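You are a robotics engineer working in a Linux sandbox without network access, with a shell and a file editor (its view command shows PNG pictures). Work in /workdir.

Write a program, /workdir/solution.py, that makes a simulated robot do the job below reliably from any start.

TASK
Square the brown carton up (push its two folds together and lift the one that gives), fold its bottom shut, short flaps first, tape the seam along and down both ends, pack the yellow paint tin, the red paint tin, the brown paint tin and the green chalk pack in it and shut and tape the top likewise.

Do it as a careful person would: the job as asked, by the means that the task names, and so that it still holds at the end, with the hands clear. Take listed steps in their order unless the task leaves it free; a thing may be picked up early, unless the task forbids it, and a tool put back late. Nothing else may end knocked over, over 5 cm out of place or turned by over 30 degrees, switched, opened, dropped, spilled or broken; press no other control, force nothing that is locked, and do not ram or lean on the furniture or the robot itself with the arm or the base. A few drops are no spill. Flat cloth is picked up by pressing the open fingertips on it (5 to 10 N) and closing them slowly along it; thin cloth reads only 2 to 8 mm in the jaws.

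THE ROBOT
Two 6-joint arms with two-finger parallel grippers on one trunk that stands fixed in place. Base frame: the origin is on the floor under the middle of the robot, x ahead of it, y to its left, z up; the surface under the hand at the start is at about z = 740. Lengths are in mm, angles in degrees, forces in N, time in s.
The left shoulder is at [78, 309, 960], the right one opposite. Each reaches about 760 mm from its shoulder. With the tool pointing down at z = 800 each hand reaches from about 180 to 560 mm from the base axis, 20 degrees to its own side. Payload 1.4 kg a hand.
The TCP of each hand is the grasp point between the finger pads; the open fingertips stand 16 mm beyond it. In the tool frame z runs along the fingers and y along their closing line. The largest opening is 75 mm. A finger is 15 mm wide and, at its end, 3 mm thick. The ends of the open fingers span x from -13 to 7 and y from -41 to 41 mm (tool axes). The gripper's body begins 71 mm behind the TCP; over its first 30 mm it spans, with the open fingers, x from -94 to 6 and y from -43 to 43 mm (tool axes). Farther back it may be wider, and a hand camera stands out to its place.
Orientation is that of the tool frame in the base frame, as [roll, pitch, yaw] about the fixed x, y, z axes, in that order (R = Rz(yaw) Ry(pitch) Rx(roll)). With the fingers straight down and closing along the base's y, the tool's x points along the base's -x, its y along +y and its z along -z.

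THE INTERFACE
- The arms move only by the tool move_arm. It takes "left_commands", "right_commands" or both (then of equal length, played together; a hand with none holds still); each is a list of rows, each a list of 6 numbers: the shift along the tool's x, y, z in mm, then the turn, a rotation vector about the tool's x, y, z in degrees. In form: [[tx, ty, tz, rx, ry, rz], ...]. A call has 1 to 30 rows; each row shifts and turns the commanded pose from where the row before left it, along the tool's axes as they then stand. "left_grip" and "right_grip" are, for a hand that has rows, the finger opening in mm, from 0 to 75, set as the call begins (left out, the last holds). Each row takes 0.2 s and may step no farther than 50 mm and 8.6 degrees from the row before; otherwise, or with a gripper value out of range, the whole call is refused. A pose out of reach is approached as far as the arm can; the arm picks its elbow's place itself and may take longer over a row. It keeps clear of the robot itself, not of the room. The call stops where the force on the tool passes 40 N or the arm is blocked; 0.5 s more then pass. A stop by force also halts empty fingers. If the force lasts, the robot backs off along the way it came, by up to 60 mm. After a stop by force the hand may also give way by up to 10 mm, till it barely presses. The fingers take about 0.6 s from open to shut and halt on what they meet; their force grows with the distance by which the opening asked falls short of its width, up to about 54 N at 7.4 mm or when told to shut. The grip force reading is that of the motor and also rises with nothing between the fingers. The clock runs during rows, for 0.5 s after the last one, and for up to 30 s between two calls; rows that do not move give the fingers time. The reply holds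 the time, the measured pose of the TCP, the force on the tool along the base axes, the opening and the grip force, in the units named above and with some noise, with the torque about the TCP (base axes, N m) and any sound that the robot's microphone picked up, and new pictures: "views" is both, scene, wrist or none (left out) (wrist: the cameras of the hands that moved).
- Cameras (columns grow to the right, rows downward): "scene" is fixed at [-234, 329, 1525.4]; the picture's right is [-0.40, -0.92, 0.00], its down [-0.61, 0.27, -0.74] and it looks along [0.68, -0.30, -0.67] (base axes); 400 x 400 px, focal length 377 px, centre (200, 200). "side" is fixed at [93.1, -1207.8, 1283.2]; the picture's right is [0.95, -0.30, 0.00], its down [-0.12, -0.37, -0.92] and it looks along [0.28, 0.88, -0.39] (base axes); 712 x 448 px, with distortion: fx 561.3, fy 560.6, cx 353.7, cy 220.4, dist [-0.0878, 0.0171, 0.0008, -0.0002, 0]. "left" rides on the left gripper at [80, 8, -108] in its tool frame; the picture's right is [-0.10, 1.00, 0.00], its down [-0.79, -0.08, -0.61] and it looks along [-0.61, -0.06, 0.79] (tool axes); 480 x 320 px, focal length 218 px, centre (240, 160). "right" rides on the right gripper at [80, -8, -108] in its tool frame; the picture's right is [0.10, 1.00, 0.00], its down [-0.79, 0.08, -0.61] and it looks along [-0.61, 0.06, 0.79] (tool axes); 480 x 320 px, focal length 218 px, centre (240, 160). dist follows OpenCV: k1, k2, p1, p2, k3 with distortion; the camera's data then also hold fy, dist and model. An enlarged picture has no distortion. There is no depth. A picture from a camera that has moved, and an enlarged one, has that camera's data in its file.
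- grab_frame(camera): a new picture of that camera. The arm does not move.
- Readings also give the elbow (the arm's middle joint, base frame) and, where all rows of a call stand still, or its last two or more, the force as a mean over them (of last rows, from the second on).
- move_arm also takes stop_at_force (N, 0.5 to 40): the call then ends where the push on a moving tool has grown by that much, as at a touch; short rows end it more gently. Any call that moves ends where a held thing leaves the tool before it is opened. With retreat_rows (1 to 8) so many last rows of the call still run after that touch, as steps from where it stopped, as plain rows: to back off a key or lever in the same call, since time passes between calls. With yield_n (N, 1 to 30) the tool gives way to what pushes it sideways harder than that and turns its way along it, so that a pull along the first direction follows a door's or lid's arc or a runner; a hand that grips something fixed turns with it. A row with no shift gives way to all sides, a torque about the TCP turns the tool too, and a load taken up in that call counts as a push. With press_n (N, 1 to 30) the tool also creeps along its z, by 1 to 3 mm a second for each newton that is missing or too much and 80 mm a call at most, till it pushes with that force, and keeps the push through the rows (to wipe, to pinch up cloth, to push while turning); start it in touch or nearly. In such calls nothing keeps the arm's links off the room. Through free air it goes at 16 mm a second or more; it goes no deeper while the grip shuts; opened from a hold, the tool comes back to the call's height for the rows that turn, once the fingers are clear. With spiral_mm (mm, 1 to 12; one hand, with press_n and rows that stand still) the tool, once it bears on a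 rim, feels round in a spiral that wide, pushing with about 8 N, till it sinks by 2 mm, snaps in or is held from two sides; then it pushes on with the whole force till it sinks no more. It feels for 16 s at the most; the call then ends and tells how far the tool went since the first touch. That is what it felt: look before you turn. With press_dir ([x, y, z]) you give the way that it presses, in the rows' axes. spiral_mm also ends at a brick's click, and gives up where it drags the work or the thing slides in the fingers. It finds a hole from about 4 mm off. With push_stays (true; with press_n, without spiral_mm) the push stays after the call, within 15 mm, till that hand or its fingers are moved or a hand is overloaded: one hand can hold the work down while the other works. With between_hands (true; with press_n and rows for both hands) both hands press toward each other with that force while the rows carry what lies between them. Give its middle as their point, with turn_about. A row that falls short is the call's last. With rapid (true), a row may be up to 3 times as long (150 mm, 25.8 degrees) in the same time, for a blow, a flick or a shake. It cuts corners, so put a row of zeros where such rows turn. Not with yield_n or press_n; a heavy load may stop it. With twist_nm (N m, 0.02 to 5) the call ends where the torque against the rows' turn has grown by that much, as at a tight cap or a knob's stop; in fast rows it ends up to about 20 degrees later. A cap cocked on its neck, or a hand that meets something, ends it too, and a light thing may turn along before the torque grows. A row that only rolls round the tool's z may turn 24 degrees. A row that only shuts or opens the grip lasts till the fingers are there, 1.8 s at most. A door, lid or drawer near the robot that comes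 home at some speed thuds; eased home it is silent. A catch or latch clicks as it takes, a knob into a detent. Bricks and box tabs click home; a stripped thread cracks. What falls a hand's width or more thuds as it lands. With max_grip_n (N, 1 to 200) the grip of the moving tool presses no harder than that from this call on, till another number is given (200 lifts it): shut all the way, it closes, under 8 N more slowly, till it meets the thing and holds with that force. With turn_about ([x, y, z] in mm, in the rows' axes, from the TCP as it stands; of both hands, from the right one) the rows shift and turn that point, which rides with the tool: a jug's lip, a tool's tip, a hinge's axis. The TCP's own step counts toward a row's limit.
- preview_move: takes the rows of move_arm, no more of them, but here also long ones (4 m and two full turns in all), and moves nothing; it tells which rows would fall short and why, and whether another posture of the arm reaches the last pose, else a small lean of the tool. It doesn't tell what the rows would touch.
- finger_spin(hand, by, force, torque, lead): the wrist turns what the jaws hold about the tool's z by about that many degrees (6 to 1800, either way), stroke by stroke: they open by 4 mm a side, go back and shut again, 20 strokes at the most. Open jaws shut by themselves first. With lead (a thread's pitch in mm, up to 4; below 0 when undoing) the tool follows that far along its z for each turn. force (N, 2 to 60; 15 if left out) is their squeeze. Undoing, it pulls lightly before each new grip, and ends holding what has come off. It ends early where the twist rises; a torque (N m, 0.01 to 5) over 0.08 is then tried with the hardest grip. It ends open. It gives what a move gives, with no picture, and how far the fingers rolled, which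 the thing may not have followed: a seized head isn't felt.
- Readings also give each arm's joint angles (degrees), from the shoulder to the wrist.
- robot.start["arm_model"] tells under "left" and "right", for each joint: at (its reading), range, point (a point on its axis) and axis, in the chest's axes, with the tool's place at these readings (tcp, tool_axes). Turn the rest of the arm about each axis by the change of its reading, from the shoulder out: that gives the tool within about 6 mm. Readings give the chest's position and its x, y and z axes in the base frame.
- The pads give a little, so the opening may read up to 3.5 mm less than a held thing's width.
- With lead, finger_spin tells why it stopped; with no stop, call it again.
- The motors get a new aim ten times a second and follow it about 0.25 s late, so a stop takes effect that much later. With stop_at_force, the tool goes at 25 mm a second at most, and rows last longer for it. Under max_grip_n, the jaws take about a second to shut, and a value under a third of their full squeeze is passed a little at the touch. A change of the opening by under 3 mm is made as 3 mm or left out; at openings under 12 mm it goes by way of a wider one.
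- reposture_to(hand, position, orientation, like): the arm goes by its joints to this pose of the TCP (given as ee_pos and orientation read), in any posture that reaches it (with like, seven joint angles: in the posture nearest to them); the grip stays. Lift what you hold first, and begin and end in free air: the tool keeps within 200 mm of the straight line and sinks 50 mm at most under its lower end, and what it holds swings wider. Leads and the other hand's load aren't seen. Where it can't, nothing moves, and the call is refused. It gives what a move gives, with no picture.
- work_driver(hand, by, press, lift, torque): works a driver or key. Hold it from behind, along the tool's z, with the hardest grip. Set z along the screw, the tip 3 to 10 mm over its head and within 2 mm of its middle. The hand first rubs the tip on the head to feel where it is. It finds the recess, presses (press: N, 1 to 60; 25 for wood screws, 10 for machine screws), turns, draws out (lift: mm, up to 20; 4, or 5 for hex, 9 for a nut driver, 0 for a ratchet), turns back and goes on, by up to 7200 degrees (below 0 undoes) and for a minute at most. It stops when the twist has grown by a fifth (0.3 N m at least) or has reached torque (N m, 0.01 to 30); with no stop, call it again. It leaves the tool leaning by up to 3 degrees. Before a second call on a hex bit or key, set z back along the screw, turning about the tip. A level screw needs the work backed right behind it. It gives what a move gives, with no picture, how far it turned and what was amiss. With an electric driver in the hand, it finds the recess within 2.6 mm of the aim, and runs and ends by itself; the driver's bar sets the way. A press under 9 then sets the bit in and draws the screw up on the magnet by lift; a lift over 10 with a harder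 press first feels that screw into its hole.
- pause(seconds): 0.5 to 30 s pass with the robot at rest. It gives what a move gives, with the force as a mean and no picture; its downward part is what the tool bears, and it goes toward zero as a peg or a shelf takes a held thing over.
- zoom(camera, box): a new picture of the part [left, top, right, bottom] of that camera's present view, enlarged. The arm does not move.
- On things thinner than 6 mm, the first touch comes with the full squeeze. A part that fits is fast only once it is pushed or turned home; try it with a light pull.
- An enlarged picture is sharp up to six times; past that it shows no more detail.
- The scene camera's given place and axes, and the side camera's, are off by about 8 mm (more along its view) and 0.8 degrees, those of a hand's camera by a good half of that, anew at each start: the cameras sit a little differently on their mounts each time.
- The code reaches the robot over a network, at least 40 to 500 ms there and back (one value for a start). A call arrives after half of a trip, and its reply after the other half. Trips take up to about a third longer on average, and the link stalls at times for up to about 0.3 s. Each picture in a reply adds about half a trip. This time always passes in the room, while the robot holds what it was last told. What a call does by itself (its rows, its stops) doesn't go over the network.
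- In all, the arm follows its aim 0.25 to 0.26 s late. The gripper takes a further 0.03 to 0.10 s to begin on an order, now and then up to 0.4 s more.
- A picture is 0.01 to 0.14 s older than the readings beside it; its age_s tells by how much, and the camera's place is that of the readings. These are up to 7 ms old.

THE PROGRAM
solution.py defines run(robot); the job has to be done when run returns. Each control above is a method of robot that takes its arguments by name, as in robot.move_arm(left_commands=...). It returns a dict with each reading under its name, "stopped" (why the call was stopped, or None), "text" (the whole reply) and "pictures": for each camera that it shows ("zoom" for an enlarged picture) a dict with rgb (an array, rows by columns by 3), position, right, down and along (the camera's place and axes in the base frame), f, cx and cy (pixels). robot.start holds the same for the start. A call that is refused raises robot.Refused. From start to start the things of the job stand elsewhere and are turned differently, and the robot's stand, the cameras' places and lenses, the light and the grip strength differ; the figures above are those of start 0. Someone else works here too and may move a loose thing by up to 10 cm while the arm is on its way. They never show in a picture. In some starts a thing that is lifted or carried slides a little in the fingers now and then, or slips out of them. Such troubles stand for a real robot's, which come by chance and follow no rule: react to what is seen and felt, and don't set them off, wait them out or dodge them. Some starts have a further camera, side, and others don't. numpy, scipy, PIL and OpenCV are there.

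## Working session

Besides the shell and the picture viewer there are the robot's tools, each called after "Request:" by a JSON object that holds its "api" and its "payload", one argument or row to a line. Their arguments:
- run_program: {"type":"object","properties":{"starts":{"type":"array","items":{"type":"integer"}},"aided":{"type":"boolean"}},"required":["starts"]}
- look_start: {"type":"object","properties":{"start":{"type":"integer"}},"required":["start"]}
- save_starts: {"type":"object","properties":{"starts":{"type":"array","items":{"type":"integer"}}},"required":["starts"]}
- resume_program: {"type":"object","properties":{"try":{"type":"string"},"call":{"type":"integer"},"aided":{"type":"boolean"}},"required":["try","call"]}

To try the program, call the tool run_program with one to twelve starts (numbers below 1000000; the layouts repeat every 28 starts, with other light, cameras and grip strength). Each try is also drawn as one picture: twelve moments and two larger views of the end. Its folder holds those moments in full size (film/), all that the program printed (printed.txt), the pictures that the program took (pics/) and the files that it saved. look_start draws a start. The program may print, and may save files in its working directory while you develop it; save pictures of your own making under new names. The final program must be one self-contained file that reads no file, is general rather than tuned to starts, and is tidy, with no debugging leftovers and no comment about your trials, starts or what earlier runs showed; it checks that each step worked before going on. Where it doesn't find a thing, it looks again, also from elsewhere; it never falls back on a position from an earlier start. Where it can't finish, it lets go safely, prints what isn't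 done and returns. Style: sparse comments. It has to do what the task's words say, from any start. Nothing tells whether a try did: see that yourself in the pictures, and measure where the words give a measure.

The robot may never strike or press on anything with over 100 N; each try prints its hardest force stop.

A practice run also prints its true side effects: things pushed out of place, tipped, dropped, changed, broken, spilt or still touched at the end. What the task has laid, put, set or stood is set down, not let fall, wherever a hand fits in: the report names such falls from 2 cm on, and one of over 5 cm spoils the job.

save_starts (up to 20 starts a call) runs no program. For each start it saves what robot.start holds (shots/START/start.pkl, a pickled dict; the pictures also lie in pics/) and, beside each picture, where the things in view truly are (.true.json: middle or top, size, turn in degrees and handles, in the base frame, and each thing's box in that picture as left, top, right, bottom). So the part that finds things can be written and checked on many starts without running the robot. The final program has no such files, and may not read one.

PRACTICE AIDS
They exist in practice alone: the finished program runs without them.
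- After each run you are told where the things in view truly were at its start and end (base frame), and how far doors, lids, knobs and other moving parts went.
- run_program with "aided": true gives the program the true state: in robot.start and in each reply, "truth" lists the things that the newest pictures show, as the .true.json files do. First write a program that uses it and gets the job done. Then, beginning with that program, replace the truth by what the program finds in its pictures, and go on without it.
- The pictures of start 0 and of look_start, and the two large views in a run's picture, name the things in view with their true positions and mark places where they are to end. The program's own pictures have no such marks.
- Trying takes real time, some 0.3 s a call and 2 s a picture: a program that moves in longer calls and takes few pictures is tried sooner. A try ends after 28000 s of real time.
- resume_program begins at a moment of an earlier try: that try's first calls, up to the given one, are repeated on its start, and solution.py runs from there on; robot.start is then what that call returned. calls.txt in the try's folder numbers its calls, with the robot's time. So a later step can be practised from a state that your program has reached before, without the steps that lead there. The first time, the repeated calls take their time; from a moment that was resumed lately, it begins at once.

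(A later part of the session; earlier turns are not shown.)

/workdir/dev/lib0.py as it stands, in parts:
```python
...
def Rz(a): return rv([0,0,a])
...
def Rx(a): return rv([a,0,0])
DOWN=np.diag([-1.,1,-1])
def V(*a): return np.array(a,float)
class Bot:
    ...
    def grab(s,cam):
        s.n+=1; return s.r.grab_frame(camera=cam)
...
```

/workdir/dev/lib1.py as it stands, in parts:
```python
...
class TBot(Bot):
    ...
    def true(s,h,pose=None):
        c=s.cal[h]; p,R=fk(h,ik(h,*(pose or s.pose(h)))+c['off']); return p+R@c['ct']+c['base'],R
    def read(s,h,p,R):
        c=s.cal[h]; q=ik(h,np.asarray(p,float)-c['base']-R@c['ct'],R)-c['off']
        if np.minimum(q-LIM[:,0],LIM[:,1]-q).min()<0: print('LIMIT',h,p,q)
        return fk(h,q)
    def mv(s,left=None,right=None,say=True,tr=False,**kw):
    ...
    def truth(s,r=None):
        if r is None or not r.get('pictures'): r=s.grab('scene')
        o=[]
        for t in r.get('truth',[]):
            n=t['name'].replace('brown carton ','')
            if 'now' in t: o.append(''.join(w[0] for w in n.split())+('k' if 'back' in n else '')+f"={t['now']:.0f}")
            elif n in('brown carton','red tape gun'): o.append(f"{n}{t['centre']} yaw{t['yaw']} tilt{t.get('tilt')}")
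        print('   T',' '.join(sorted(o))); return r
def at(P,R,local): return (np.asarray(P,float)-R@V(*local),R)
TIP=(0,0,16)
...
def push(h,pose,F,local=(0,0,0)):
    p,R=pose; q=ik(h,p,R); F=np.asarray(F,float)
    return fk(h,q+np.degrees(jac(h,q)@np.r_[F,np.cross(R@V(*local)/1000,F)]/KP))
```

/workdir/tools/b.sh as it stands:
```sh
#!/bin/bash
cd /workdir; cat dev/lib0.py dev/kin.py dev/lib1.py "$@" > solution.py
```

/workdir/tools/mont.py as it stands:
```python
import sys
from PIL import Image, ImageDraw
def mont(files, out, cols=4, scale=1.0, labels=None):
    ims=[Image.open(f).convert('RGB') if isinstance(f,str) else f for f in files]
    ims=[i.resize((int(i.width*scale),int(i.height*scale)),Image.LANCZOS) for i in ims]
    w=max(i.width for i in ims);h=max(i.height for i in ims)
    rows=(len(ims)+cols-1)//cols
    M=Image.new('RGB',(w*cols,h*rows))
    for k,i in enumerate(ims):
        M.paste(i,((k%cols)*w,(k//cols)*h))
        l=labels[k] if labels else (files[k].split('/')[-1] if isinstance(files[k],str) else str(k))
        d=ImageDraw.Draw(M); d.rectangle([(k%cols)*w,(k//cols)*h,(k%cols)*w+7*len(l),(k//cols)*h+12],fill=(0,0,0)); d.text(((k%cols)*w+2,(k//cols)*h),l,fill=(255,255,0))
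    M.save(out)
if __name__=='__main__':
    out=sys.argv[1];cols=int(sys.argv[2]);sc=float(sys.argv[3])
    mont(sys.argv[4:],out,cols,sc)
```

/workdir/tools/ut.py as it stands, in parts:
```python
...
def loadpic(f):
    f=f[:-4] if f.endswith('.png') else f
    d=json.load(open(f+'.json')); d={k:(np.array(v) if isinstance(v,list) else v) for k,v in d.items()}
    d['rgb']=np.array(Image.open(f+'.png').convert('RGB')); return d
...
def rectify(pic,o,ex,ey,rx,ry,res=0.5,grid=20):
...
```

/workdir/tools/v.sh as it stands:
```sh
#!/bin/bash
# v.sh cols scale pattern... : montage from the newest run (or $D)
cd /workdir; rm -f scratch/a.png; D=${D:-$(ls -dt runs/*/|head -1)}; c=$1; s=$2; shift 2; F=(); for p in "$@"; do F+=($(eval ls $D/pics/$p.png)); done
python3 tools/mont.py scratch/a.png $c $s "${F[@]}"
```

Request:
{"api": "run_program", "payload": {
  "starts": [6],
  "aided": true
}}

```text
start 6: the program ran to its end; ended at 39 s after 23 calls; force stops 0; side effects: none; picture: runs/013_start6/film.png
truly, at the start (base frame, mm): brown carton middle [420.0, -60.0, 742.0], turned -90.0 degrees; yellow paint tin middle [457.0, 199.0, 759.0], turned 2.0 degrees; brown carton inside top [375.0, -60.0, 813.0], turned -90.0 degrees; red paint tin middle [604.0, 130.0, 759.0], turned -175.0 degrees; brown paint tin middle [474.0, 302.0, 759.0], turned -159.0 degrees; green chalk pack middle [342.0, 296.0, 753.0], turned -70.0 degrees; brown carton left bottom flap middle [338.0, -30.0, 748.0], turned to 0.0 degrees (shut 90.0, open 0.0); brown carton front bottom flap middle [334.0, -60.0, 742.0], turned to 0.0 degrees (shut 90.0, open 0.0); brown carton left wall middle [420.0, -30.0, 748.0], turned to 2.0 degrees (shut 90.0, open 0.0);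 brown carton back bottom flap middle [334.0, -200.0, 751.0], turned to 0.0 degrees (shut 90.0, open 0.0); brown carton right bottom flap middle [338.0, -230.0, 744.0], turned to -0.0 degrees (shut 90.0, open 0.0); brown carton back wall middle [420.0, -200.0, 751.0], turned to 178.0 degrees (shut 90.0, open 0.0); brown carton left top flap middle [502.0, -30.0, 748.0], turned to 0.0 degrees (shut 90.0, open 0.0); brown carton front top flap middle [506.0, -60.0, 742.0], turned to 0.0 degrees (shut 90.0, open 0.0); brown carton right wall middle [420.0, -230.0, 744.0], turned to 2.0 degrees (shut 90.0, open 0.0); brown carton back top flap middle [506.0, -200.0, 751.0], turned to 0.0 degrees (shut 90.0, open 0.0)
truly, at the end (base frame, mm): brown carton middle [416.0, -60.0, 742.0], turned -90.0 degrees; yellow paint tin middle [457.0, 199.0, 759.0], turned 2.0 degrees; brown carton inside top [371.0, -60.0, 813.0], turned -90.0 degrees; red paint tin middle [604.0, 130.0, 759.0], turned -175.0 degrees; brown paint tin middle [474.0, 302.0, 759.0], turned -159.0 degrees; green chalk pack middle [342.0, 296.0, 753.0], turned -70.0 degrees; brown carton left wall middle [416.0, -9.0, 793.0], turned to 43.3 degrees (shut 90.0, open 0.0); brown carton back wall middle [416.0, -161.0, 842.0], turned to 136.7 degrees (shut 90.0, open 0.0); brown carton left top flap middle [498.0, -10.0, 792.0], turned to 1.4 degrees (shut 90.0, open 0.0); brown carton right wall middle [416.0, -212.0, 790.0], turned to 43.3 degrees (shut 90.0, open 0.0); brown carton left bottom flap middle [333.0, -10.0, 793.0], turned to 0.0 degrees (shut 90.0, open 0.0); brown carton back bottom flap middle [330.0, -162.0, 842.0], turned to 0.0 degrees (shut 90.0, open 0.0); brown carton back top flap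 middle [503.0, -161.0, 842.0], turned to 0.0 degrees (shut 90.0, open 0.0); brown carton front top flap middle [502.0, -59.0, 742.0], turned to 0.1 degrees (shut 90.0, open 0.0); brown carton right bottom flap middle [334.0, -212.0, 790.0], turned to -0.0 degrees (shut 90.0, open 0.0); brown carton right top flap middle [499.0, -212.0, 790.0], turned to -0.0 degrees (shut 90.0, open 0.0)
truly, parts that move: brown carton left bottom flap turns from 90 (shut) to 0 (open) degrees: 0 at the start, 0 to 0 on the way, 0 at the end; brown carton front bottom flap turns from 90 (shut) to 0 (open) degrees: 0 at the start, 0 to 0 on the way, 0 at the end; brown carton left wall turns from 90 (shut) to 0 (open) degrees: 2 at the start, 2 to 95.9 on the way, 43.3 at the end; brown carton back bottom flap turns from 90 (shut) to 0 (open) degrees: 0 at the start, 0 to 0 on the way, 0 at the end; brown carton right bottom flap turns from 90 (shut) to 0 (open) degrees: -0 at the start, -0 to -0 on the way, -0 at the end; brown carton back wall turns from 90 (shut) to 0 (open) degrees: 178 at the start, 84.1 to 178 on the way, 136.7 at the end; brown carton left top flap turns from 90 (shut) to 0 (open) degrees: 0 at the start, 0 to 2.3 on the way, 1.4 at the end; brown carton front top flap turns from 90 (shut) to 0 (open) degrees: 0 at the start, 0 to 0.1 on the way, 0.1 at the end
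 rw=20
     left tip [-99.3   2.6   6.3] F [-12.8   0.5   4.7]
     right tip [224.   -4.5  47.2] F [13.5 -0.2 -0.7]
== th 30 F 12 u,z 224 65
   T bbfk=0 brown carton[418.0, -59.0, 742.0] yaw-91.0 tilt0 btfk=0 bwk=156 ftf=0 lbf=0 ltf=0 lw=24 rbf=-0 rtf=-0 rw=24
     left tip [-99.9   2.7   6.1] F [-12.1  -2.8   3.6]
     right tip [220.8  -3.7  56.8] F [11.8 -1.  -0.7]
== th 40 F 9 u,z 210 85
   T bbfk=0 brown carton[419.0, -60.0, 742.0] yaw-90.0 tilt0 btfk=0 bwk=145 ftf=0 lbf=0 ltf=0 lw=35 rbf=-0 rtf=-0 rw=35
     left tip [-100.6    3.     5.5] F [-11.2  -3.7   3.6]
     right tip [209.4  -2.   79.4] F [ 9.7 -0.2  0.2]
== th 50 F 7 u,z 193 102
   T bbfk=0 brown carton[418.0, -60.0, 742.0] yaw-90.0 tilt0 btfk=0 bwk=135 ftf=0 lbf=0 ltf=0 lw=45 rbf=-0 rtf=-0 rw=45
     left tip [-101.2    3.1    5.4] F [-8.2 -1.5  3.5]
     right tip [193.9  -1.9  98.5] F [7.7 0.4 1.8]
== th 60 F 6 u,z 173 116
   T bbfk=0 brown carton[418.0, -60.0, 742.0] yaw-90.0 tilt0 btfk=0 bwk=125 ftf=0 lbf=0 ltf=0 lw=55 rbf=-0 rtf=-0 rw=55
     left tip [-101.5    3.3    5.3] F [-6.6  1.4  4.1]
     right tip [176.   -0.7 113.7] F [ 7.3 -1.2  3.6]
== th 70 F 5 u,z 151 127
   T bbfk=0 brown carton[418.0, -61.0, 742.0] yaw-90.0 tilt0 btfk=0 bwk=113 ftf=0 lbf=0 ltf=0 lw=67 rbf=-0 rtf=-0 rw=67
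     left tip [-101.7    3.3    5.2] F [-4.7  3.4  3.9]
     right tip [153.1  -0.9 126.9] F [ 5.7 -0.1  4.1]
== th 80 F 5 u,z 127 133
   T bbfk=0 brown carton[418.0, -61.0, 743.0] yaw-90.0 tilt1 btfk=0 bwk=99 ftf=0 lbf=0 ltf=0 lw=81 rbf=-0 rtf=-0 rw=81
     left tip [-101.7    3.2    5.3] F [-4.9  2.3  4.1]
     right tip [121.7  -1.3 136.6] F [ 3.6 -1.   4.7]
== th 90 F 5 u,z 103 135
   T bbfk=0 brown carton[418.0, -62.0, 743.0] yaw-90.0 tilt1 btfk=0 bwk=93 ftf=0 lbf=0 ltf=2 lw=87 rbf=-0 rtf=-0 rw=87
     left tip [-101.7    3.2    5.3] F [-4.7  2.4  3.3]
     right tip [105.2  -1.7 138.7] F [ 7.5 -3.6  3.6]
== th 100 F 5 u,z 79 133
   T bbfk=0 brown carton[417.0, -71.0, 743.0] yaw-91.0 tilt1 btfk=0 bwk=84 ftf=0 lbf=0 ltf=2 lw=96 rbf=-0 rtf=-0 rw=96
     left tip [-103.     3.6    5.2] F [-6.3  2.4  2.8]
     right tip [ 94.   -3.4 137.8] F [10.8 -4.   5.3]
   T bbfk=0 brown carton[416.0, -60.0, 742.0] yaw-90.0 tilt0 btfk=0 bwk=137 ftf=0 lbf=0 ltf=1 lw=43 rbf=-0 rtf=-0 rw=43
     left tip [-107.8    5.4    4.8] F [3.2 4.8 0.3]
     right tip [167.2   0.9 131.6] F [-1.4  3.5  0.5]
   T bbfk=0 brown carton[416.0, -60.0, 742.0] yaw-90.0 tilt0 btfk=0 bwk=137 ftf=0 lbf=0 ltf=1 lw=43 rbf=-0 rtf=-0 rw=43
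```

```bash
cd /workdir; head -22 runs/013_start6/printed.txt; ls runs/013_start6/pics/*side.png; tools/v.sh 2 0.9 '0[0-9][0-9]_side'
```

```text
== th 8 F 20 u,z 242 14
   T bbfk=0 brown carton[419.0, -59.0, 742.0] yaw-90.0 tilt0 btfk=0 bwk=175 ftf=0 lbf=0 ltf=0 lw=5 rbf=-0 rtf=-0 rw=5
     left tip [-97.3   2.1   7. ] F [-21.2  -6.4   2.5]
     right tip [230.1  -0.1  11.2] F [18.9  3.4 -1. ]
== th 12 F 20 u,z 240 24
   T bbfk=0 brown carton[418.0, -59.0, 742.0] yaw-91.0 tilt0 btfk=0 bwk=172 ftf=0 lbf=0 ltf=0 lw=8 rbf=-0 rtf=-0 rw=8
     left tip [-97.3   2.1   7. ] F [-21.1  -5.    3.4]
     right tip [228.9  -2.   19.4] F [19.4  0.5 -1. ]
== th 16 F 19 u,z 238 34
   T bbfk=0 brown carton[418.0, -59.0, 742.0] yaw-91.0 tilt0 btfk=0 bwk=168 ftf=0 lbf=0 ltf=0 lw=12 rbf=-0 rtf=-0 rw=12
     left tip [-97.5   2.2   6.9] F [-18.5  -0.6   3.5]
     right tip [227.3  -2.7  28.7] F [19.3  1.6 -1.2]
== th 20 F 17 u,z 235 43
   T bbfk=0 brown carton[418.0, -59.0, 742.0] yaw-91.0 tilt0 btfk=0 bwk=165 ftf=0 lbf=0 ltf=0 lw=15 rbf=-0 rtf=-0 rw=15
     left tip [-98.3   2.3   6.7] F [-17.4  -2.9   3.1]
     right tip [226.3  -3.9  36.7] F [15.9 -0.1 -1.4]
== th 25 F 14 u,z 230 54
   T bbfk=0 brown carton[418.0, -59.0, 742.0] yaw-91.0 tilt0 btfk=0 bwk=160 ftf=0 lbf=0 ltf=0 lw=20 rbf=-0 rtf=-0 rw=20
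     left tip [-99.3   2.6   6.3] F [-12.8   0.5   4.7]
     right tip [224.   -4.5  47.2] F [13.5 -0.2 -0.7]
== th 30 F 12 u,z 224 65
   T bbfk=0 brown carton[418.0, -59.0, 742.0] yaw-91.0 tilt0 btfk=0 bwk=156 ftf=0 lbf=0 ltf=0 lw=24 rbf=-0 rtf=-0 rw=24
runs/013_start6/pics/000_side.png
runs/013_start6/pics/011_side.png
runs/013_start6/pics/015_side.png
runs/013_start6/pics/020_side.png
runs/013_start6/pics/025_side.png
```

View /workdir/scratch/a.png

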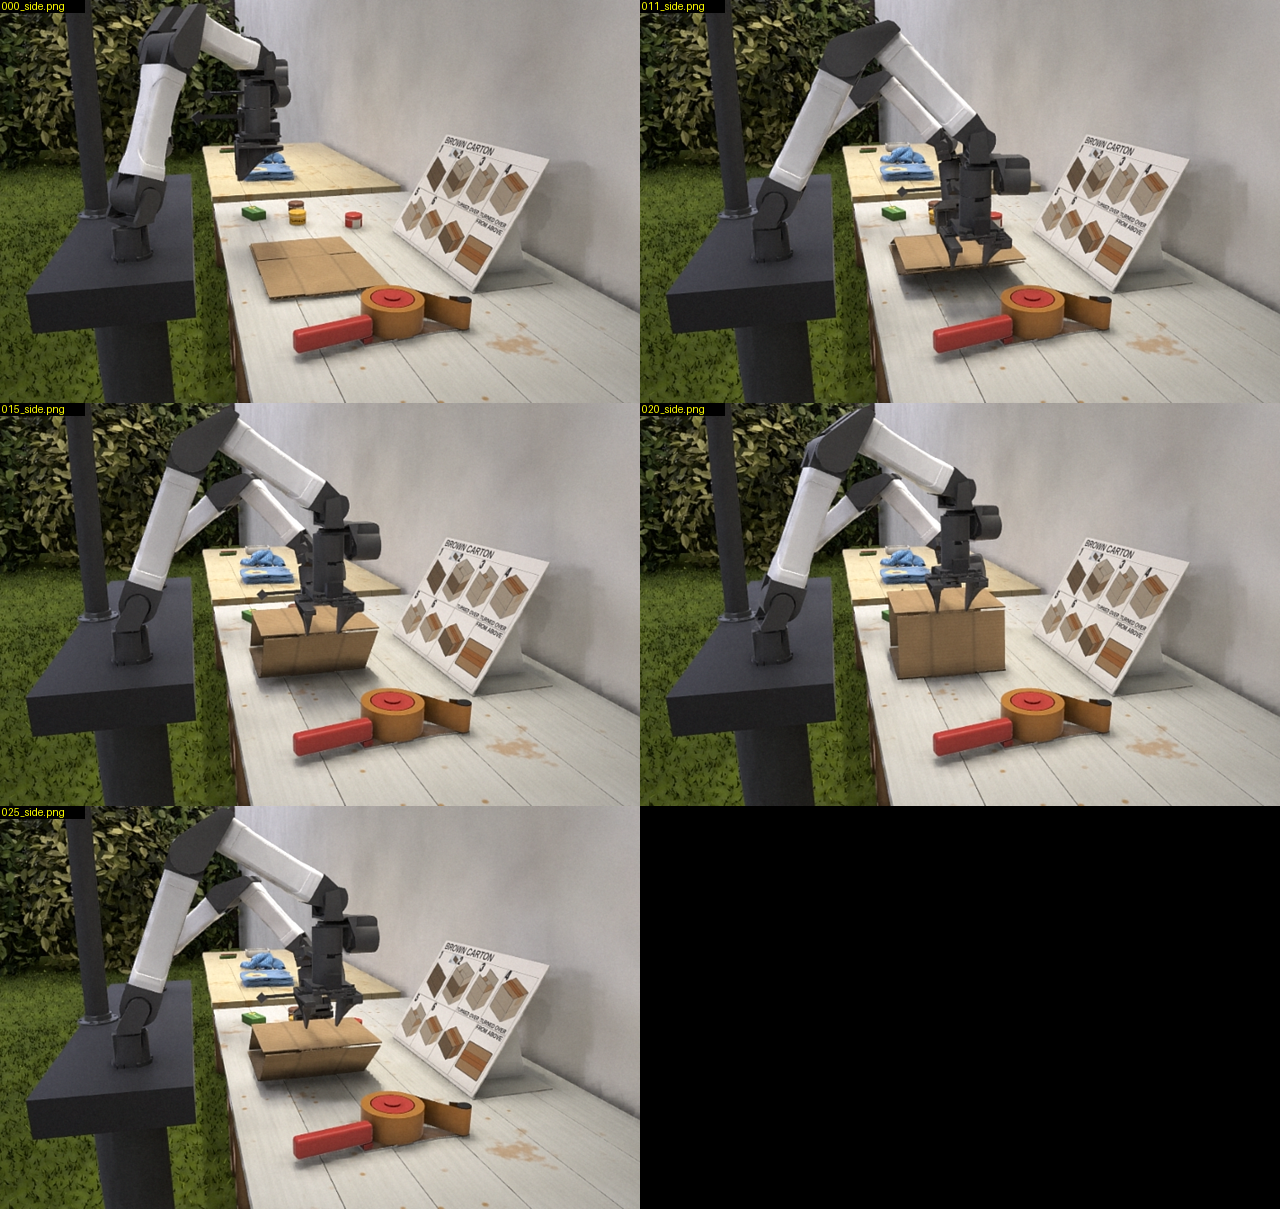

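```bash
cd /workdir; cat runs/013_start6/calls.txt | cut -c1-100 | sed -n 14,24p; cat > dev/e10.py <<'E'
def run(robot):
    b=TBot(robot,state=('/workdir/runs/013_start6/states.pkl',13))
    C=V(418,-60,740); U=Rz(-90)
    w=lambda u,v,z: C+U@V(u,v,z)
    def L(u,z,F,aL): return push('left',at(w(u,0,z),Rx(-aL)@DOWN,(0,-3,16)),U@V(F,0,-2),TIP)
    def Rr(th,F):
        t=np.radians(th); a=np.clip((th-60)*0.6,0,30); RR=Rx(-a)@Rz(-90)@DOWN
        u=103+140*np.cos(t); z=140*np.sin(t)+4; d=V(u+100,0,z); d/=np.linalg.norm(d)
        return push('right',at(w(u,0,z),RR,(6,0,2)),U@(-F*d),TIP)
    def rep(r):
        for h,loc in (('left',(0,-3,16)),('right',(6,0,2))):
            p,R=b.true(h); print('    ',h,'tip',U.T@(p+R@V(*loc)-C),'F',U.T@V(*r[h+'_contact_force']))
    b.mv(left=[L(-101,-1,5,a) for a in (30,40,50,60,68)],right=[Rr(60,6)]*5,say=False,step=15,turn=4)
    cur=60
    def to(th,F):
        nonlocal cur
        ths=np.linspace(cur,th,int(abs(th-cur)/5)+2)[1:]; cur=th
        r=b.mv(left=[L(-101,-1,4,68)],right=[Rr(t,F) for t in ths],views='scene',tr=True,step=20,turn=6,say=False); print('to',th); rep(r)
    to(95,5); b.grab('side'); to(35,0)
    to(95,5); b.r.pause(seconds=30); b.n+=1; b.truth(); to(35,0)
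    to(115,6); to(50,0)
    to(135,7); b.grab('side'); to(65,0)
    to(150,9); b.grab('side'); to(75,0)
E
tools/b.sh dev/e10.py; python3 -c "
import pickle; print(pickle.load(open('runs/013_start6/states.pkl','rb')).keys())"
```

```text
14 18.5 s grab_frame
15 19.9 s move_arm
16 21.5 s move_arm
17 23.1 s move_arm
18 24.7 s move_arm
19 24.8 s grab_frame
20 28.1 s move_arm
21 38.7 s pause
22 38.7 s grab_frame
23 38.8 s grab_frame
dict_keys([1, 2, 3, 4, 5, 6, 7, 8, 9, 11, 12, 13, 15, 16, 17, 18, 20])
```

Request:
{"api": "resume_program", "payload": {
  "try": "013_start6",
  "call": 13,
  "aided": true
}}

```text
start 6: the program ran to its end; ended at 89 s after 16 calls; force stops 0; side effects: carton left is still touched; tin turmeric is still touched; picture: runs/014_start6/film.png
truly, at the start (base frame, mm): brown carton middle [420.0, -60.0, 742.0], turned -90.0 degrees; yellow paint tin middle [457.0, 199.0, 759.0], turned 2.0 degrees; brown carton inside top [375.0, -60.0, 813.0], turned -90.0 degrees; red paint tin middle [604.0, 130.0, 759.0], turned -175.0 degrees; brown paint tin middle [474.0, 302.0, 759.0], turned -159.0 degrees; green chalk pack middle [342.0, 296.0, 753.0], turned -70.0 degrees; brown carton left bottom flap middle [338.0, -30.0, 748.0], turned to 0.0 degrees (shut 90.0, open 0.0); brown carton front bottom flap middle [334.0, -60.0, 742.0], turned to 0.0 degrees (shut 90.0, open 0.0); brown carton left wall middle [420.0, -30.0, 748.0], turned to 2.0 degrees (shut 90.0, open 0.0); brown carton back bottom flap middle [334.0, -200.0, 751.0], turned to 0.0 degrees (shut 90.0, open 0.0); brown carton right bottom flap middle [338.0, -230.0, 744.0], turned to -0.0 degrees (shut 90.0, open 0.0); brown carton back wall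 middle [420.0, -200.0, 751.0], turned to 178.0 degrees (shut 90.0, open 0.0); brown carton left top flap middle [502.0, -30.0, 748.0], turned to 0.0 degrees (shut 90.0, open 0.0); brown carton front top flap middle [506.0, -60.0, 742.0], turned to 0.0 degrees (shut 90.0, open 0.0); brown carton right wall middle [420.0, -230.0, 744.0], turned to 2.0 degrees (shut 90.0, open 0.0); brown carton back top flap middle [506.0, -200.0, 751.0], turned to 0.0 degrees (shut 90.0, open 0.0)
truly, at the end (base frame, mm): brown carton middle [424.0, -65.0, 744.0], turned -87.0 degrees; yellow paint tin middle [457.0, 200.0, 759.0], turned 2.0 degrees; brown carton inside top [379.0, -69.0, 816.0], turned -87.0 degrees; red paint tin middle [604.0, 130.0, 759.0], turned -175.0 degrees; brown paint tin middle [474.0, 302.0, 759.0], turned -159.0 degrees; green chalk pack middle [342.0, 296.0, 753.0], turned -70.0 degrees; brown carton left wall middle [421.0, -6.0, 805.0], turned to 54.3 degrees (shut 90.0, open 0.0); brown carton left top flap middle [503.0, -1.0, 805.0], turned to 0.0 degrees (shut 90.0, open 0.0); brown carton left bottom flap middle [338.0, -10.0, 805.0], turned to 0.0 degrees (shut 90.0, open 0.0); brown carton front top flap middle [510.0, -60.0, 744.0], turned to 0.4 degrees (shut 90.0, open 0.0); brown carton front bottom flap middle [338.0, -70.0, 745.0], turned to 1.3 degrees (shut 90.0, open 0.0); brown carton right wall middle [432.0, -208.0, 799.0], turned to 54.3 degrees (shut 90.0, open 0.0); brown carton back wall middle [428.0, -149.0, 860.0], turned to 125.7 degrees (shut 90.0, open 0.0); brown carton right bottom flap middle [349.0, -213.0, 798.0], turned to -0.0 degrees (shut 90.0, open 0.0); brown carton back bottom flap middle [342.0, -154.0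, 860.0], turned to 0.0 degrees (shut 90.0, open 0.0); brown carton right top flap middle [514.0, -204.0, 798.0], turned to -0.0 degrees (shut 90.0, open 0.0)
truly, parts that move: brown carton left bottom flap turns from 90 (shut) to 0 (open) degrees: 0 at the start, 0 to 0 on the way, 0 at the end; brown carton front bottom flap turns from 90 (shut) to 0 (open) degrees: 0 at the start, 0 to 1.3 on the way, 1.3 at the end; brown carton left wall turns from 90 (shut) to 0 (open) degrees: 2 at the start, 2 to 113.3 on the way, 54.3 at the end; brown carton back bottom flap turns from 90 (shut) to 0 (open) degrees: 0 at the start, 0 to 0 on the way, 0 at the end; brown carton right bottom flap turns from 90 (shut) to 0 (open) degrees: -0 at the start, -0 to -0 on the way, -0 at the end; brown carton back wall turns from 90 (shut) to 0 (open) degrees: 178 at the start, 66.7 to 178 on the way, 125.7 at the end; brown carton left top flap turns from 90 (shut) to 0 (open) degrees: 0 at the start, 0 to 0 on the way, 0 at the end; brown carton front top flap turns from 90 (shut) to 0 (open) degrees: 0 at the start, 0 to 0.4 on the way, 0.4 at the end
  83.9 114.8 128. ]
LIMIT right [ 418.  -105.1  874.2] [ 35.1  41.7  71.1  83.4 115.1 126.9]
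LIMIT right [ 418.  -115.5  878.8] [ 33.9  39.9  73.1  82.8 115.5 125.6]
LIMIT right [ 418.  -126.4  882.5] [ 32.   36.9  76.7  80.1 114.6 123.2]
LIMIT right [ 418.  -137.7  885.2] [ 29.6  33.6  80.9  76.6 112.8 120. ]
   T bbfk=0 brown carton[424.0, -66.0, 744.0] yaw-87.0 tilt1 bwk=121 fbf=1 ftf=0 lbf=0 ltf=0 lw=59 rbf=-0 rtf=-0 rw=59
to 65
     left tip [-100.7   10.6   10.9] F [-4.6 -0.9  7.6]
     right tip [237.7  10.6 158.7] F [-0.5 -0.7  1. ]
LIMIT right [420.7 -96.7 871.2] [ 31.7  35.2  80.8  70.9 106.1 120.3]
LIMIT right [421.2 -84.8 866.4] [ 34.   38.7  76.5  74.  108.  123.5]
LIMIT right [421.2 -73.7 861.2] [ 35.8  41.5  73.1  76.  108.9 125.8]
LIMIT right [421.1 -63.3 855.9] [ 36.9  43.4  71.1  76.5 108.7 127. ]
LIMIT right [420.9 -53.4 849.8] [ 38.   45.3  69.1  76.9 108.5 128.1]
LIMIT right [420.7 -43.9 843. ] [ 39.   47.3  67.3  77.1 108.3 129.2]
LIMIT right [420.5 -34.8 835.5] [ 39.9  49.2  65.5  77.1 108.1 130.2]
LIMIT right [420.3 -26.2 827.5] [ 40.8  51.1  63.9  77.  107.9 131. ]
LIMIT right [420.2 -18.2 819. ] [ 41.6  53.   62.4  76.8 107.7 131.8]
LIMIT right [420.1 -10.5 810.1] [ 42.3  54.9  61.   76.3 107.5 132.5]
LIMIT right [420.2  -3.3 801. ] [ 42.9  56.6  59.8  75.7 107.2 133.1]
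   T bbfk=0 brown carton[424.0, -65.0, 744.0] yaw-87.0 tilt1 btfk=0 bwk=126 fbf=1 ftf=0 lbf=0 ltf=0 lw=54 rbf=-0 rw=54
to 150
     left tip [-100.5   10.6   11. ] F [-4.4 -0.7  7.7]
     right tip [ 40.8   0.7 131. ] F [ 3.7 -4.7  0.7]
LIMIT right [418.  -52.1 828.4] [ 40.6  53.5  60.9  84.1 113.3 132.5]
LIMIT right [418.  -59.  837.6] [ 39.9  51.6  62.2  84.4 113.5 131.8]
LIMIT right [418.  -66.6 846.1] [ 39.2  49.7  63.7  84.5 113.8 131.1]
LIMIT right [418.  -74.9 854. ] [ 38.3  47.8  65.3  84.5 114.1 130.2]
LIMIT right [418.  -83.8 861.2] [ 37.4  45.9  67.   84.4 114.4 129.2]
LIMIT right [418.  -93.3 867.6] [ 36.4  44.   68.9  84.  114.7 128.2]
LIMIT right [ 418.  -103.2  873.3] [ 35.3  42.1  70.8  83.5 115.1 127.1]
LIMIT right [ 418.  -113.6  878.1] [ 34.1  40.2  72.8  82.9 115.4 125.8]
LIMIT right [ 418.  -124.5  881.9] [ 32.4  37.6  76.   80.7 114.9 123.7]
LIMIT right [ 418.  -135.7  884.8] [ 30.   34.2  80.3  77.2 113.2 120.5]
   T bbfk=0 brown carton[424.0, -65.0, 744.0] yaw-87.0 tilt1 bwk=126 fbf=1 ftf=0 lbf=0 ltf=0 lw=54 rbf=-0 rtf=-0 rw=54
to 75
     left tip [-100.4   10.4   11.1] F [-4.2 -0.1  8.3]
     right tip [239.1  13.3 192.3] F [-0.2 -1.7  0.3]
```

```bash
cd /workdir; grep -v LIMIT runs/014_start6/printed.txt | cut -c1-150; tools/v.sh 3 0.7 '0[0-9][0-9]_side'
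```

```text
   T bbfk=0 brown carton[419.0, -61.0, 744.0] yaw-90.0 tilt1 btfk=0 bwk=80 ftf=0 lbf=0 ltf=0 lw=100 rbf=-0 rtf=-0 rw=100
to 95
     left tip [-102.9   11.3    8.5] F [-5.  -0.6  8.6]
     right tip [ 74.8   0.1 150.4] F [ 4.6 -4.6  4. ]
   T bbfk=0 brown carton[419.0, -62.0, 743.0] yaw-91.0 tilt1 btfk=0 bwk=138 ftf=0 lbf=0 ltf=0 lw=42 rbf=-0 rtf=-0 rw=42
to 35
     left tip [-101.7   10.8    9.8] F [-4.6 -2.4  8.3]
     right tip [218.9   2.7  88.1] F [-1.9  0.4  2.4]
   T bbfk=0 brown carton[420.0, -62.0, 749.0] yaw-89.0 tilt2 btfk=0 bwk=80 ftf=0 lbf=0 ltf=0 lw=100 rbf=-0 rtf=-0 rw=100
to 95
     left tip [-101.6   10.8    9.9] F [-3.1 -1.4  8.6]
     right tip [ 77.6   0.7 140.8] F [ 6.  -7.5 -1.8]
   T bbfk=0 brown carton[421.0, -63.0, 749.0] yaw-89.0 tilt2 btfk=0 bwk=79 ftf=0 lbf=0 ltf=0 lw=101 rbf=-0 rtf=-0 rw=101
   T bbfk=0 brown carton[418.0, -63.0, 743.0] yaw-90.0 tilt1 bwk=126 fbf=1 ftf=0 lbf=0 ltf=0 lw=54 rbf=-0 rtf=-0 rw=54
to 35
     left tip [-101.2   10.9   10.5] F [-4.1 -1.2  7.9]
     right tip [216.9   3.8  88.3] F [-1.3 -1.3  2. ]
   T bbfk=0 brown carton[419.0, -64.0, 754.0] yaw-89.0 tilt4 btfk=0 bwk=73 ftf=0 lbf=0 ltf=0 lw=107 rbf=-0 rtf=-0 rw=107
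to 115
     left tip [-101.1   10.9   10.6] F [-3.4 -0.2  8.3]
     right tip [ 61.4  -1.9 135.4] F [ 4.2 -4.3  0.4]
   T bbfk=0 brown carton[420.0, -64.0, 744.0] yaw-88.0 tilt1 bwk=124 fbf=1 ftf=0 lbf=0 ltf=0 lw=56 rbf=-0 rtf=-0 rw=56
to 50
     left tip [-100.9   10.7   10.7] F [-4.9 -0.1  8. ]
     right tip [226.6   6.4 112. ] F [-0.4 -0.1  2. ]
   T bbfk=0 brown carton[422.0, -64.0, 747.0] yaw-88.0 tilt3 btfk=0 bwk=67 ftf=0 lbf=0 ltf=0 lw=113 rbf=-0 rtf=-0 rw=113
to 135
     left tip [-100.8   10.7   10.8] F [-4.   0.2  8.2]
     right tip [ 52.6  -0.  133.6] F [ 4.1 -3.8 -0.7]
   T bbfk=0 brown carton[424.0, -66.0, 744.0] yaw-87.0 tilt1 bwk=121 fbf=1 ftf=0 lbf=0 ltf=0 lw=59 rbf=-0 rtf=-0 rw=59
to 65
     left tip [-100.7   10.6   10.9] F [-4.6 -0.9  7.6]
     right tip [237.7  10.6 158.7] F [-0.5 -0.7  1. ]
   T bbfk=0 brown carton[424.0, -65.0, 744.0] yaw-87.0 tilt1 btfk=0 bwk=126 fbf=1 ftf=0 lbf=0 ltf=0 lw=54 rbf=-0 rw=54
to 150
     left tip [-100.5   10.6   11. ] F [-4.4 -0.7  7.7]
     right tip [ 40.8   0.7 131. ] F [ 3.7 -4.7  0.7]
   T bbfk=0 brown carton[424.0, -65.0, 744.0] yaw-87.0 tilt1 bwk=126 fbf=1 ftf=0 lbf=0 ltf=0 lw=54 rbf=-0 rtf=-0 rw=54
to 75
     left tip [-100.4   10.4   11.1] F [-4.2 -0.1  8.3]
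     right tip [239.1  13.3 192.3] F [-0.2 -1.7  0.3]
```

View /workdir/scratch/a.png

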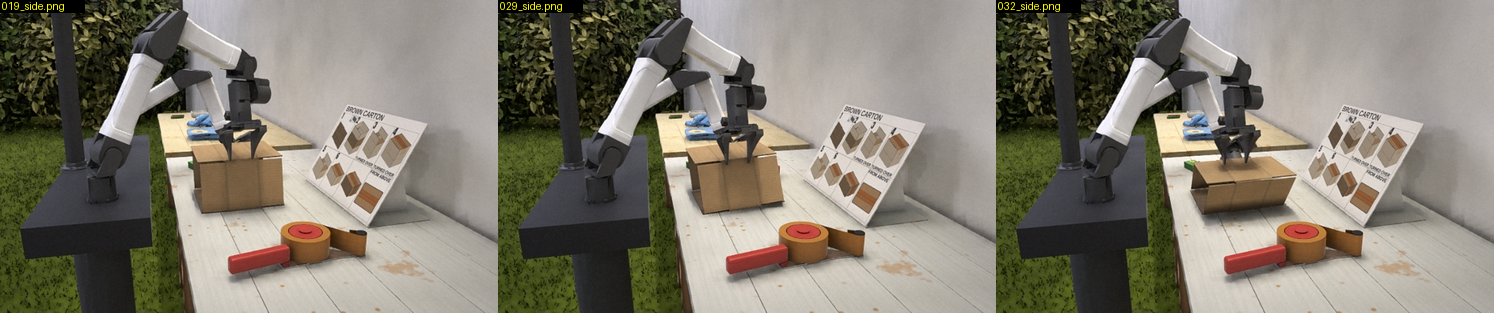

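```bash
cd /workdir; cat > dev/e11.py <<'E'
def run(robot):
    b=TBot(robot,state=('/workdir/runs/013_start6/states.pkl',20))
    C=V(416,-60,740); U=Rz(-90)
    w=lambda u,v,z: C+U@V(u,v,z)
    def L(u,z,F,aL): return push('left',at(w(u,0,z),Rx(-aL)@DOWN,(0,-3,16)),U@V(F,0,-2),TIP)
    def Rr(th,F,N=0,out=0):
        t=np.radians(th); a=np.clip((th-50)*0.6,0,30); RR=Rx(-a)@DOWN
        u=103+140*np.cos(t)+out; z=140*np.sin(t)+4; d=V(u+100,0,z); d/=np.linalg.norm(d)
        return push('right',at(w(u,0,z),RR,(0,8,-2)),U@(-F*d-V(0,0,N)),TIP)
    def rep(r):
        for h,loc in (('left',(0,-3,16)),('right',(0,8,-2))):
            p,R=b.true(h); print('    ',h,'tip',U.T@(p+R@V(*loc)-C),'F',U.T@V(*r[h+'_contact_force']))
    b.mv(right=[(w(200,0,200),b.tgt['right'][1]),(w(240,0,200),DOWN),Rr(43,0,0,25)],rg=0,say=False)
    b.mv(left=[L(-110,-1,0,40),L(-101,-1,4,40)],right=[Rr(43,0)],say=False,step=15,turn=4)
    cur=43
    def to(th,F,N=0,left=None):
        nonlocal cur
        ths=np.linspace(cur,th,int(abs(th-cur)/5)+2)[1:]; cur=th
        r=b.mv(left=left,right=[Rr(t,F,N) for t in ths],views='scene',tr=True,step=20,turn=6,say=False); print('to',th); rep(r)
    to(70,4); to(95,5,4); to(100,5,9)
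    b.mv(left=[L(-115,20,0,40),L(-200,150,0,30),L(-300,250,0,0)],say=False)
    to(115,4,9); b.grab('side'); to(130,3,8); to(145,3,8); b.grab('side'); to(160,3,8); b.grab('side'); to(170,3,8)
    to(130,0); to(100,0); to(70,0); b.grab('side'); b.r.pause(seconds=30); b.n+=1; b.truth()
E
tools/b.sh dev/e11.py
```

```text
(no output)
```

Request:
{"api": "resume_program", "payload": {
  "try": "013_start6",
  "call": 20,
  "aided": true
}}

```text
start 6: the program ran to its end; ended at 85 s after 20 calls; force stops 0; side effects: none; picture: runs/015_start6/film.png
truly, at the start (base frame, mm): brown carton middle [420.0, -60.0, 742.0], turned -90.0 degrees; yellow paint tin middle [457.0, 199.0, 759.0], turned 2.0 degrees; brown carton inside top [375.0, -60.0, 813.0], turned -90.0 degrees; red paint tin middle [604.0, 130.0, 759.0], turned -175.0 degrees; brown paint tin middle [474.0, 302.0, 759.0], turned -159.0 degrees; green chalk pack middle [342.0, 296.0, 753.0], turned -70.0 degrees; brown carton left bottom flap middle [338.0, -30.0, 748.0], turned to 0.0 degrees (shut 90.0, open 0.0); brown carton front bottom flap middle [334.0, -60.0, 742.0], turned to 0.0 degrees (shut 90.0, open 0.0); brown carton left wall middle [420.0, -30.0, 748.0], turned to 2.0 degrees (shut 90.0, open 0.0); brown carton back bottom flap middle [334.0, -200.0, 751.0], turned to 0.0 degrees (shut 90.0, open 0.0); brown carton right bottom flap middle [338.0, -230.0, 744.0], turned to -0.0 degrees (shut 90.0, open 0.0); brown carton back wall middle [420.0, -200.0, 751.0], turned to 178.0 degrees (shut 90.0, open 0.0); brown carton left top flap middle [502.0, -30.0, 748.0], turned to 0.0 degrees (shut 90.0, open 0.0); brown carton front top flap middle [506.0,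 -60.0, 742.0], turned to 0.0 degrees (shut 90.0, open 0.0); brown carton right wall middle [420.0, -230.0, 744.0], turned to 2.0 degrees (shut 90.0, open 0.0); brown carton back top flap middle [506.0, -200.0, 751.0], turned to 0.0 degrees (shut 90.0, open 0.0)
truly, at the end (base frame, mm): brown carton middle [398.0, 30.0, 742.0], turned -95.0 degrees; yellow paint tin middle [457.0, 199.0, 759.0], turned 2.0 degrees; brown carton inside top [353.0, 34.0, 813.0], turned -95.0 degrees; red paint tin middle [604.0, 130.0, 759.0], turned -175.0 degrees; brown paint tin middle [474.0, 302.0, 759.0], turned -159.0 degrees; green chalk pack middle [342.0, 296.0, 753.0], turned -70.0 degrees; brown carton right wall middle [387.0, -86.0, 812.0], turned to 78.0 degrees (shut 90.0, open 0.0); brown carton right top flap middle [469.0, -93.0, 812.0], turned to -0.0 degrees (shut 90.0, open 0.0); brown carton right bottom flap middle [305.0, -78.0, 812.0], turned to -0.0 degrees (shut 90.0, open 0.0); brown carton left wall middle [406.0, 117.0, 813.0], turned to 78.0 degrees (shut 90.0, open 0.0); brown carton left top flap middle [488.0, 109.0, 812.0], turned to 1.2 degrees (shut 90.0, open 0.0); brown carton left bottom flap middle [324.0, 125.0, 813.0], turned to 0.0 degrees (shut 90.0, open 0.0); brown carton back wall middle [395.0, 1.0, 882.0], turned to 102.0 degrees (shut 90.0, open 0.0); brown carton back top flap middle [481.0, -7.0, 882.0], turned to -0.1 degrees (shut 90.0, open 0.0); brown carton back bottom flap middle [309.0, 9.0, 882.0], turned to 0.0 degrees (shut 90.0, open 0.0); red tape gun middle [454.0, -456.0, 769.0], turned 10.0 degrees
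truly, parts that move: brown carton left bottom flap turns from 90 (shut) to 0 (open) degrees: 0 at the start, 0 to 0 on the way, 0 at the end; brown carton front bottom flap turns from 90 (shut) to 0 (open) degrees: 0 at the start, 0 to 0.7 on the way, 0.6 at the end; brown carton left wall turns from 90 (shut) to 0 (open) degrees: 2 at the start, 2 to 129.4 on the way, 78 at the end; brown carton back bottom flap turns from 90 (shut) to 0 (open) degrees: 0 at the start, 0 to 0 on the way, 0 at the end; brown carton right bottom flap turns from 90 (shut) to 0 (open) degrees: -0 at the start, -0 to -0 on the way, -0 at the end; brown carton back wall turns from 90 (shut) to 0 (open) degrees: 178 at the start, 50.6 to 178 on the way, 102 at the end; brown carton left top flap turns from 90 (shut) to 0 (open) degrees: 0 at the start, 0 to 4.6 on the way, 1.2 at the end; brown carton front top flap turns from 90 (shut) to 0 (open) degrees: 0 at the start, 0 to 0.1 on the way, 0.1 at the end
 9.3  0.9]
LIMIT right [375.3 -51.5 883.8] [ 42.9  55.   48.1  90.5 109.1  46. ]
LIMIT right [373.  -51.3 882.8] [ 43.1  54.3  49.5  89.8 109.   46.2]
LIMIT right [371.4 -50.9 880.6] [ 43.3  54.   50.6  89.  108.9  46.4]
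   T bbfk=0 brown carton[398.0, 30.0, 742.0] yaw-95.0 tilt0 btfk=-0 bwk=75 fbf=1 ftf=0 lbf=0 ltf=1 lw=105 rbf=-0 rtf=-0 rw=105
to 170
     left tip [-284.9   -1.3  227.5] F [ 0.8 -3.9 -1.8]
     right tip [ -0.2 -27.1 111.5] F [0.5 2.1 0. ]
LIMIT right [361.9 -82.4 915.9] [ 42.5  51.8  49.5  97.9 112.6  44.4]
LIMIT right [365.2 -82.2 917.2] [ 42.2  52.8  47.5  98.9 112.7  44.2]
LIMIT right [369.9 -81.7 916.2] [ 41.9  54.2  45.   99.8 112.8  43.8]
LIMIT right [375.8 -80.9 912.9] [ 41.5  56.2  42.1 100.6 113.   43.4]
LIMIT right [382.7 -80.  907.1] [ 41.   58.5  38.9 101.2 113.2  42.9]
LIMIT right [390.4 -79.4 898.8] [ 40.5  61.3  35.6 101.6 113.4  42.4]
LIMIT right [398.5 -79.3 887.9] [ 39.9  64.2  32.4 101.7 113.6  41.8]
LIMIT right [406.7 -80.1 874.3] [ 39.2  67.1  29.8 101.1 113.8  41.1]
LIMIT right [414.6 -82.  858. ] [ 38.4  69.5  28.7  99.5 114.1  40.3]
   T bbfk=0 brown carton[398.0, 30.0, 742.0] yaw-95.0 tilt0 btfk=-0 bwk=86 fbf=1 ftf=0 lbf=0 ltf=1 lw=94 rbf=-0 red tape gun[454.0, -456.0, 769.0] yaw10.0 tilt0 rtf=-0 rw=94
to 130
     left tip [-284.9   -1.2  227.6] F [ 0.6 -3.8 -1.6]
     right tip [ 14.9 -35.7 129.2] F [-4.5  4.9  0.3]
LIMIT right [416.  -89.2 859.9] [ 37.7  66.9  33.3  97.1 114.3  39.5]
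LIMIT right [416.  -97.9 865.7] [ 36.9  63.8  38.   95.2 114.6  38.7]
LIMIT right [ 416.  -107.1  870.9] [ 36.   61.   42.2  93.4 114.9  37.8]
LIMIT right [ 416.  -116.5  875.3] [ 35.   58.5  46.   91.8 115.2  36.8]
LIMIT right [ 416.  -126.3  879. ] [ 34.1  56.1  49.6  90.1 115.5  35.8]
LIMIT right [ 416.  -136.4  881.9] [ 33.   53.9  53.   88.5 115.8  34.7]
   T bbfk=0 brown carton[398.0, 30.0, 742.0] yaw-95.0 tilt0 btfk=-0 bwk=102 fbf=1 ftf=0 lbf=0 ltf=1 lw=78 rbf=-0 rtf=-0 rw=78
to 100
     left tip [-284.9   -1.2  227.4] F [-0.7 -3.6 -2.1]
     right tip [ 79.3 -38.5 154.6] F [-4.   5.9  0. ]
   T bbfk=0 brown carton[398.0, 30.0, 742.0] yaw-95.0 tilt0 btfk=-0 bwk=102 lbf=0 ltf=1 lw=78 rbf=-0 red tape gun[454.0, -456.0, 769.0] yaw10.0 tilt0 rtf=-0 rw=78
to 70
     left tip [-284.9   -1.2  227.5] F [-0.  -3.2 -1.9]
     right tip [152.  -38.  146.5] F [-0.9  0.5 -0.9]
   T bbfk=0 brown carton[398.0, 30.0, 742.0] yaw-95.0 tilt0 btfk=-0 bwk=102 lbf=0 ltf=1 lw=78 rbf=-0 red tape gun[454.0, -456.0, 769.0] yaw10.0 tilt0 rtf=-0 rw=78
```

```bash
cd /workdir; tools/v.sh 2 0.8 '0[0-9][0-9]_side'
```

```text
(no output)
```

View /workdir/scratch/a.png

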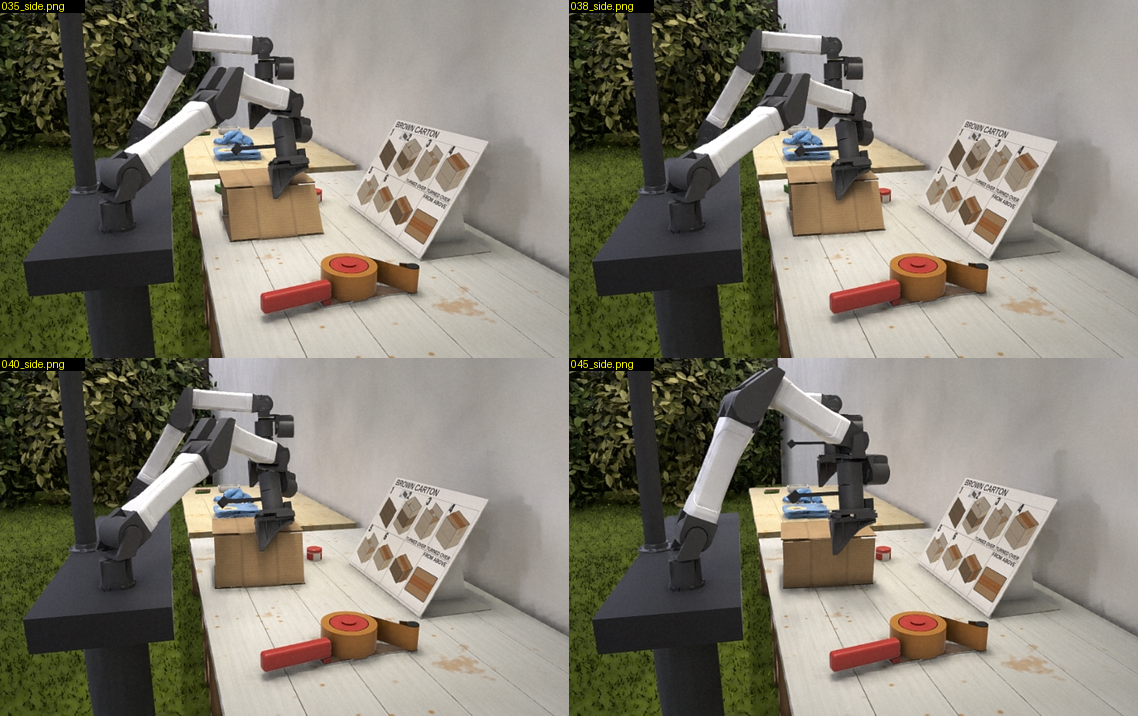

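```bash
cd /workdir; cat > tools/tops.py <<'E'
exec(open('/workdir/tools/ut.py').read())
ims=[];lab=[]
for s in map(int,sys.argv[2:]):
    pic=loadpic(glob.glob(f'shots/{s}/pics/*_{sys.argv[1]}.png')[0])
    im=rectify(pic,(0,0,742),(0,-1,0),(1,0,0),(-450,700),(120,820),res=3.6,grid=100); ims.append(im); lab.append(str(s))
mont(ims,'scratch/a.png',4,1,lab)
E
python3 tools/tops.py scene $(seq 0 27)
```

```text
(no output)
```

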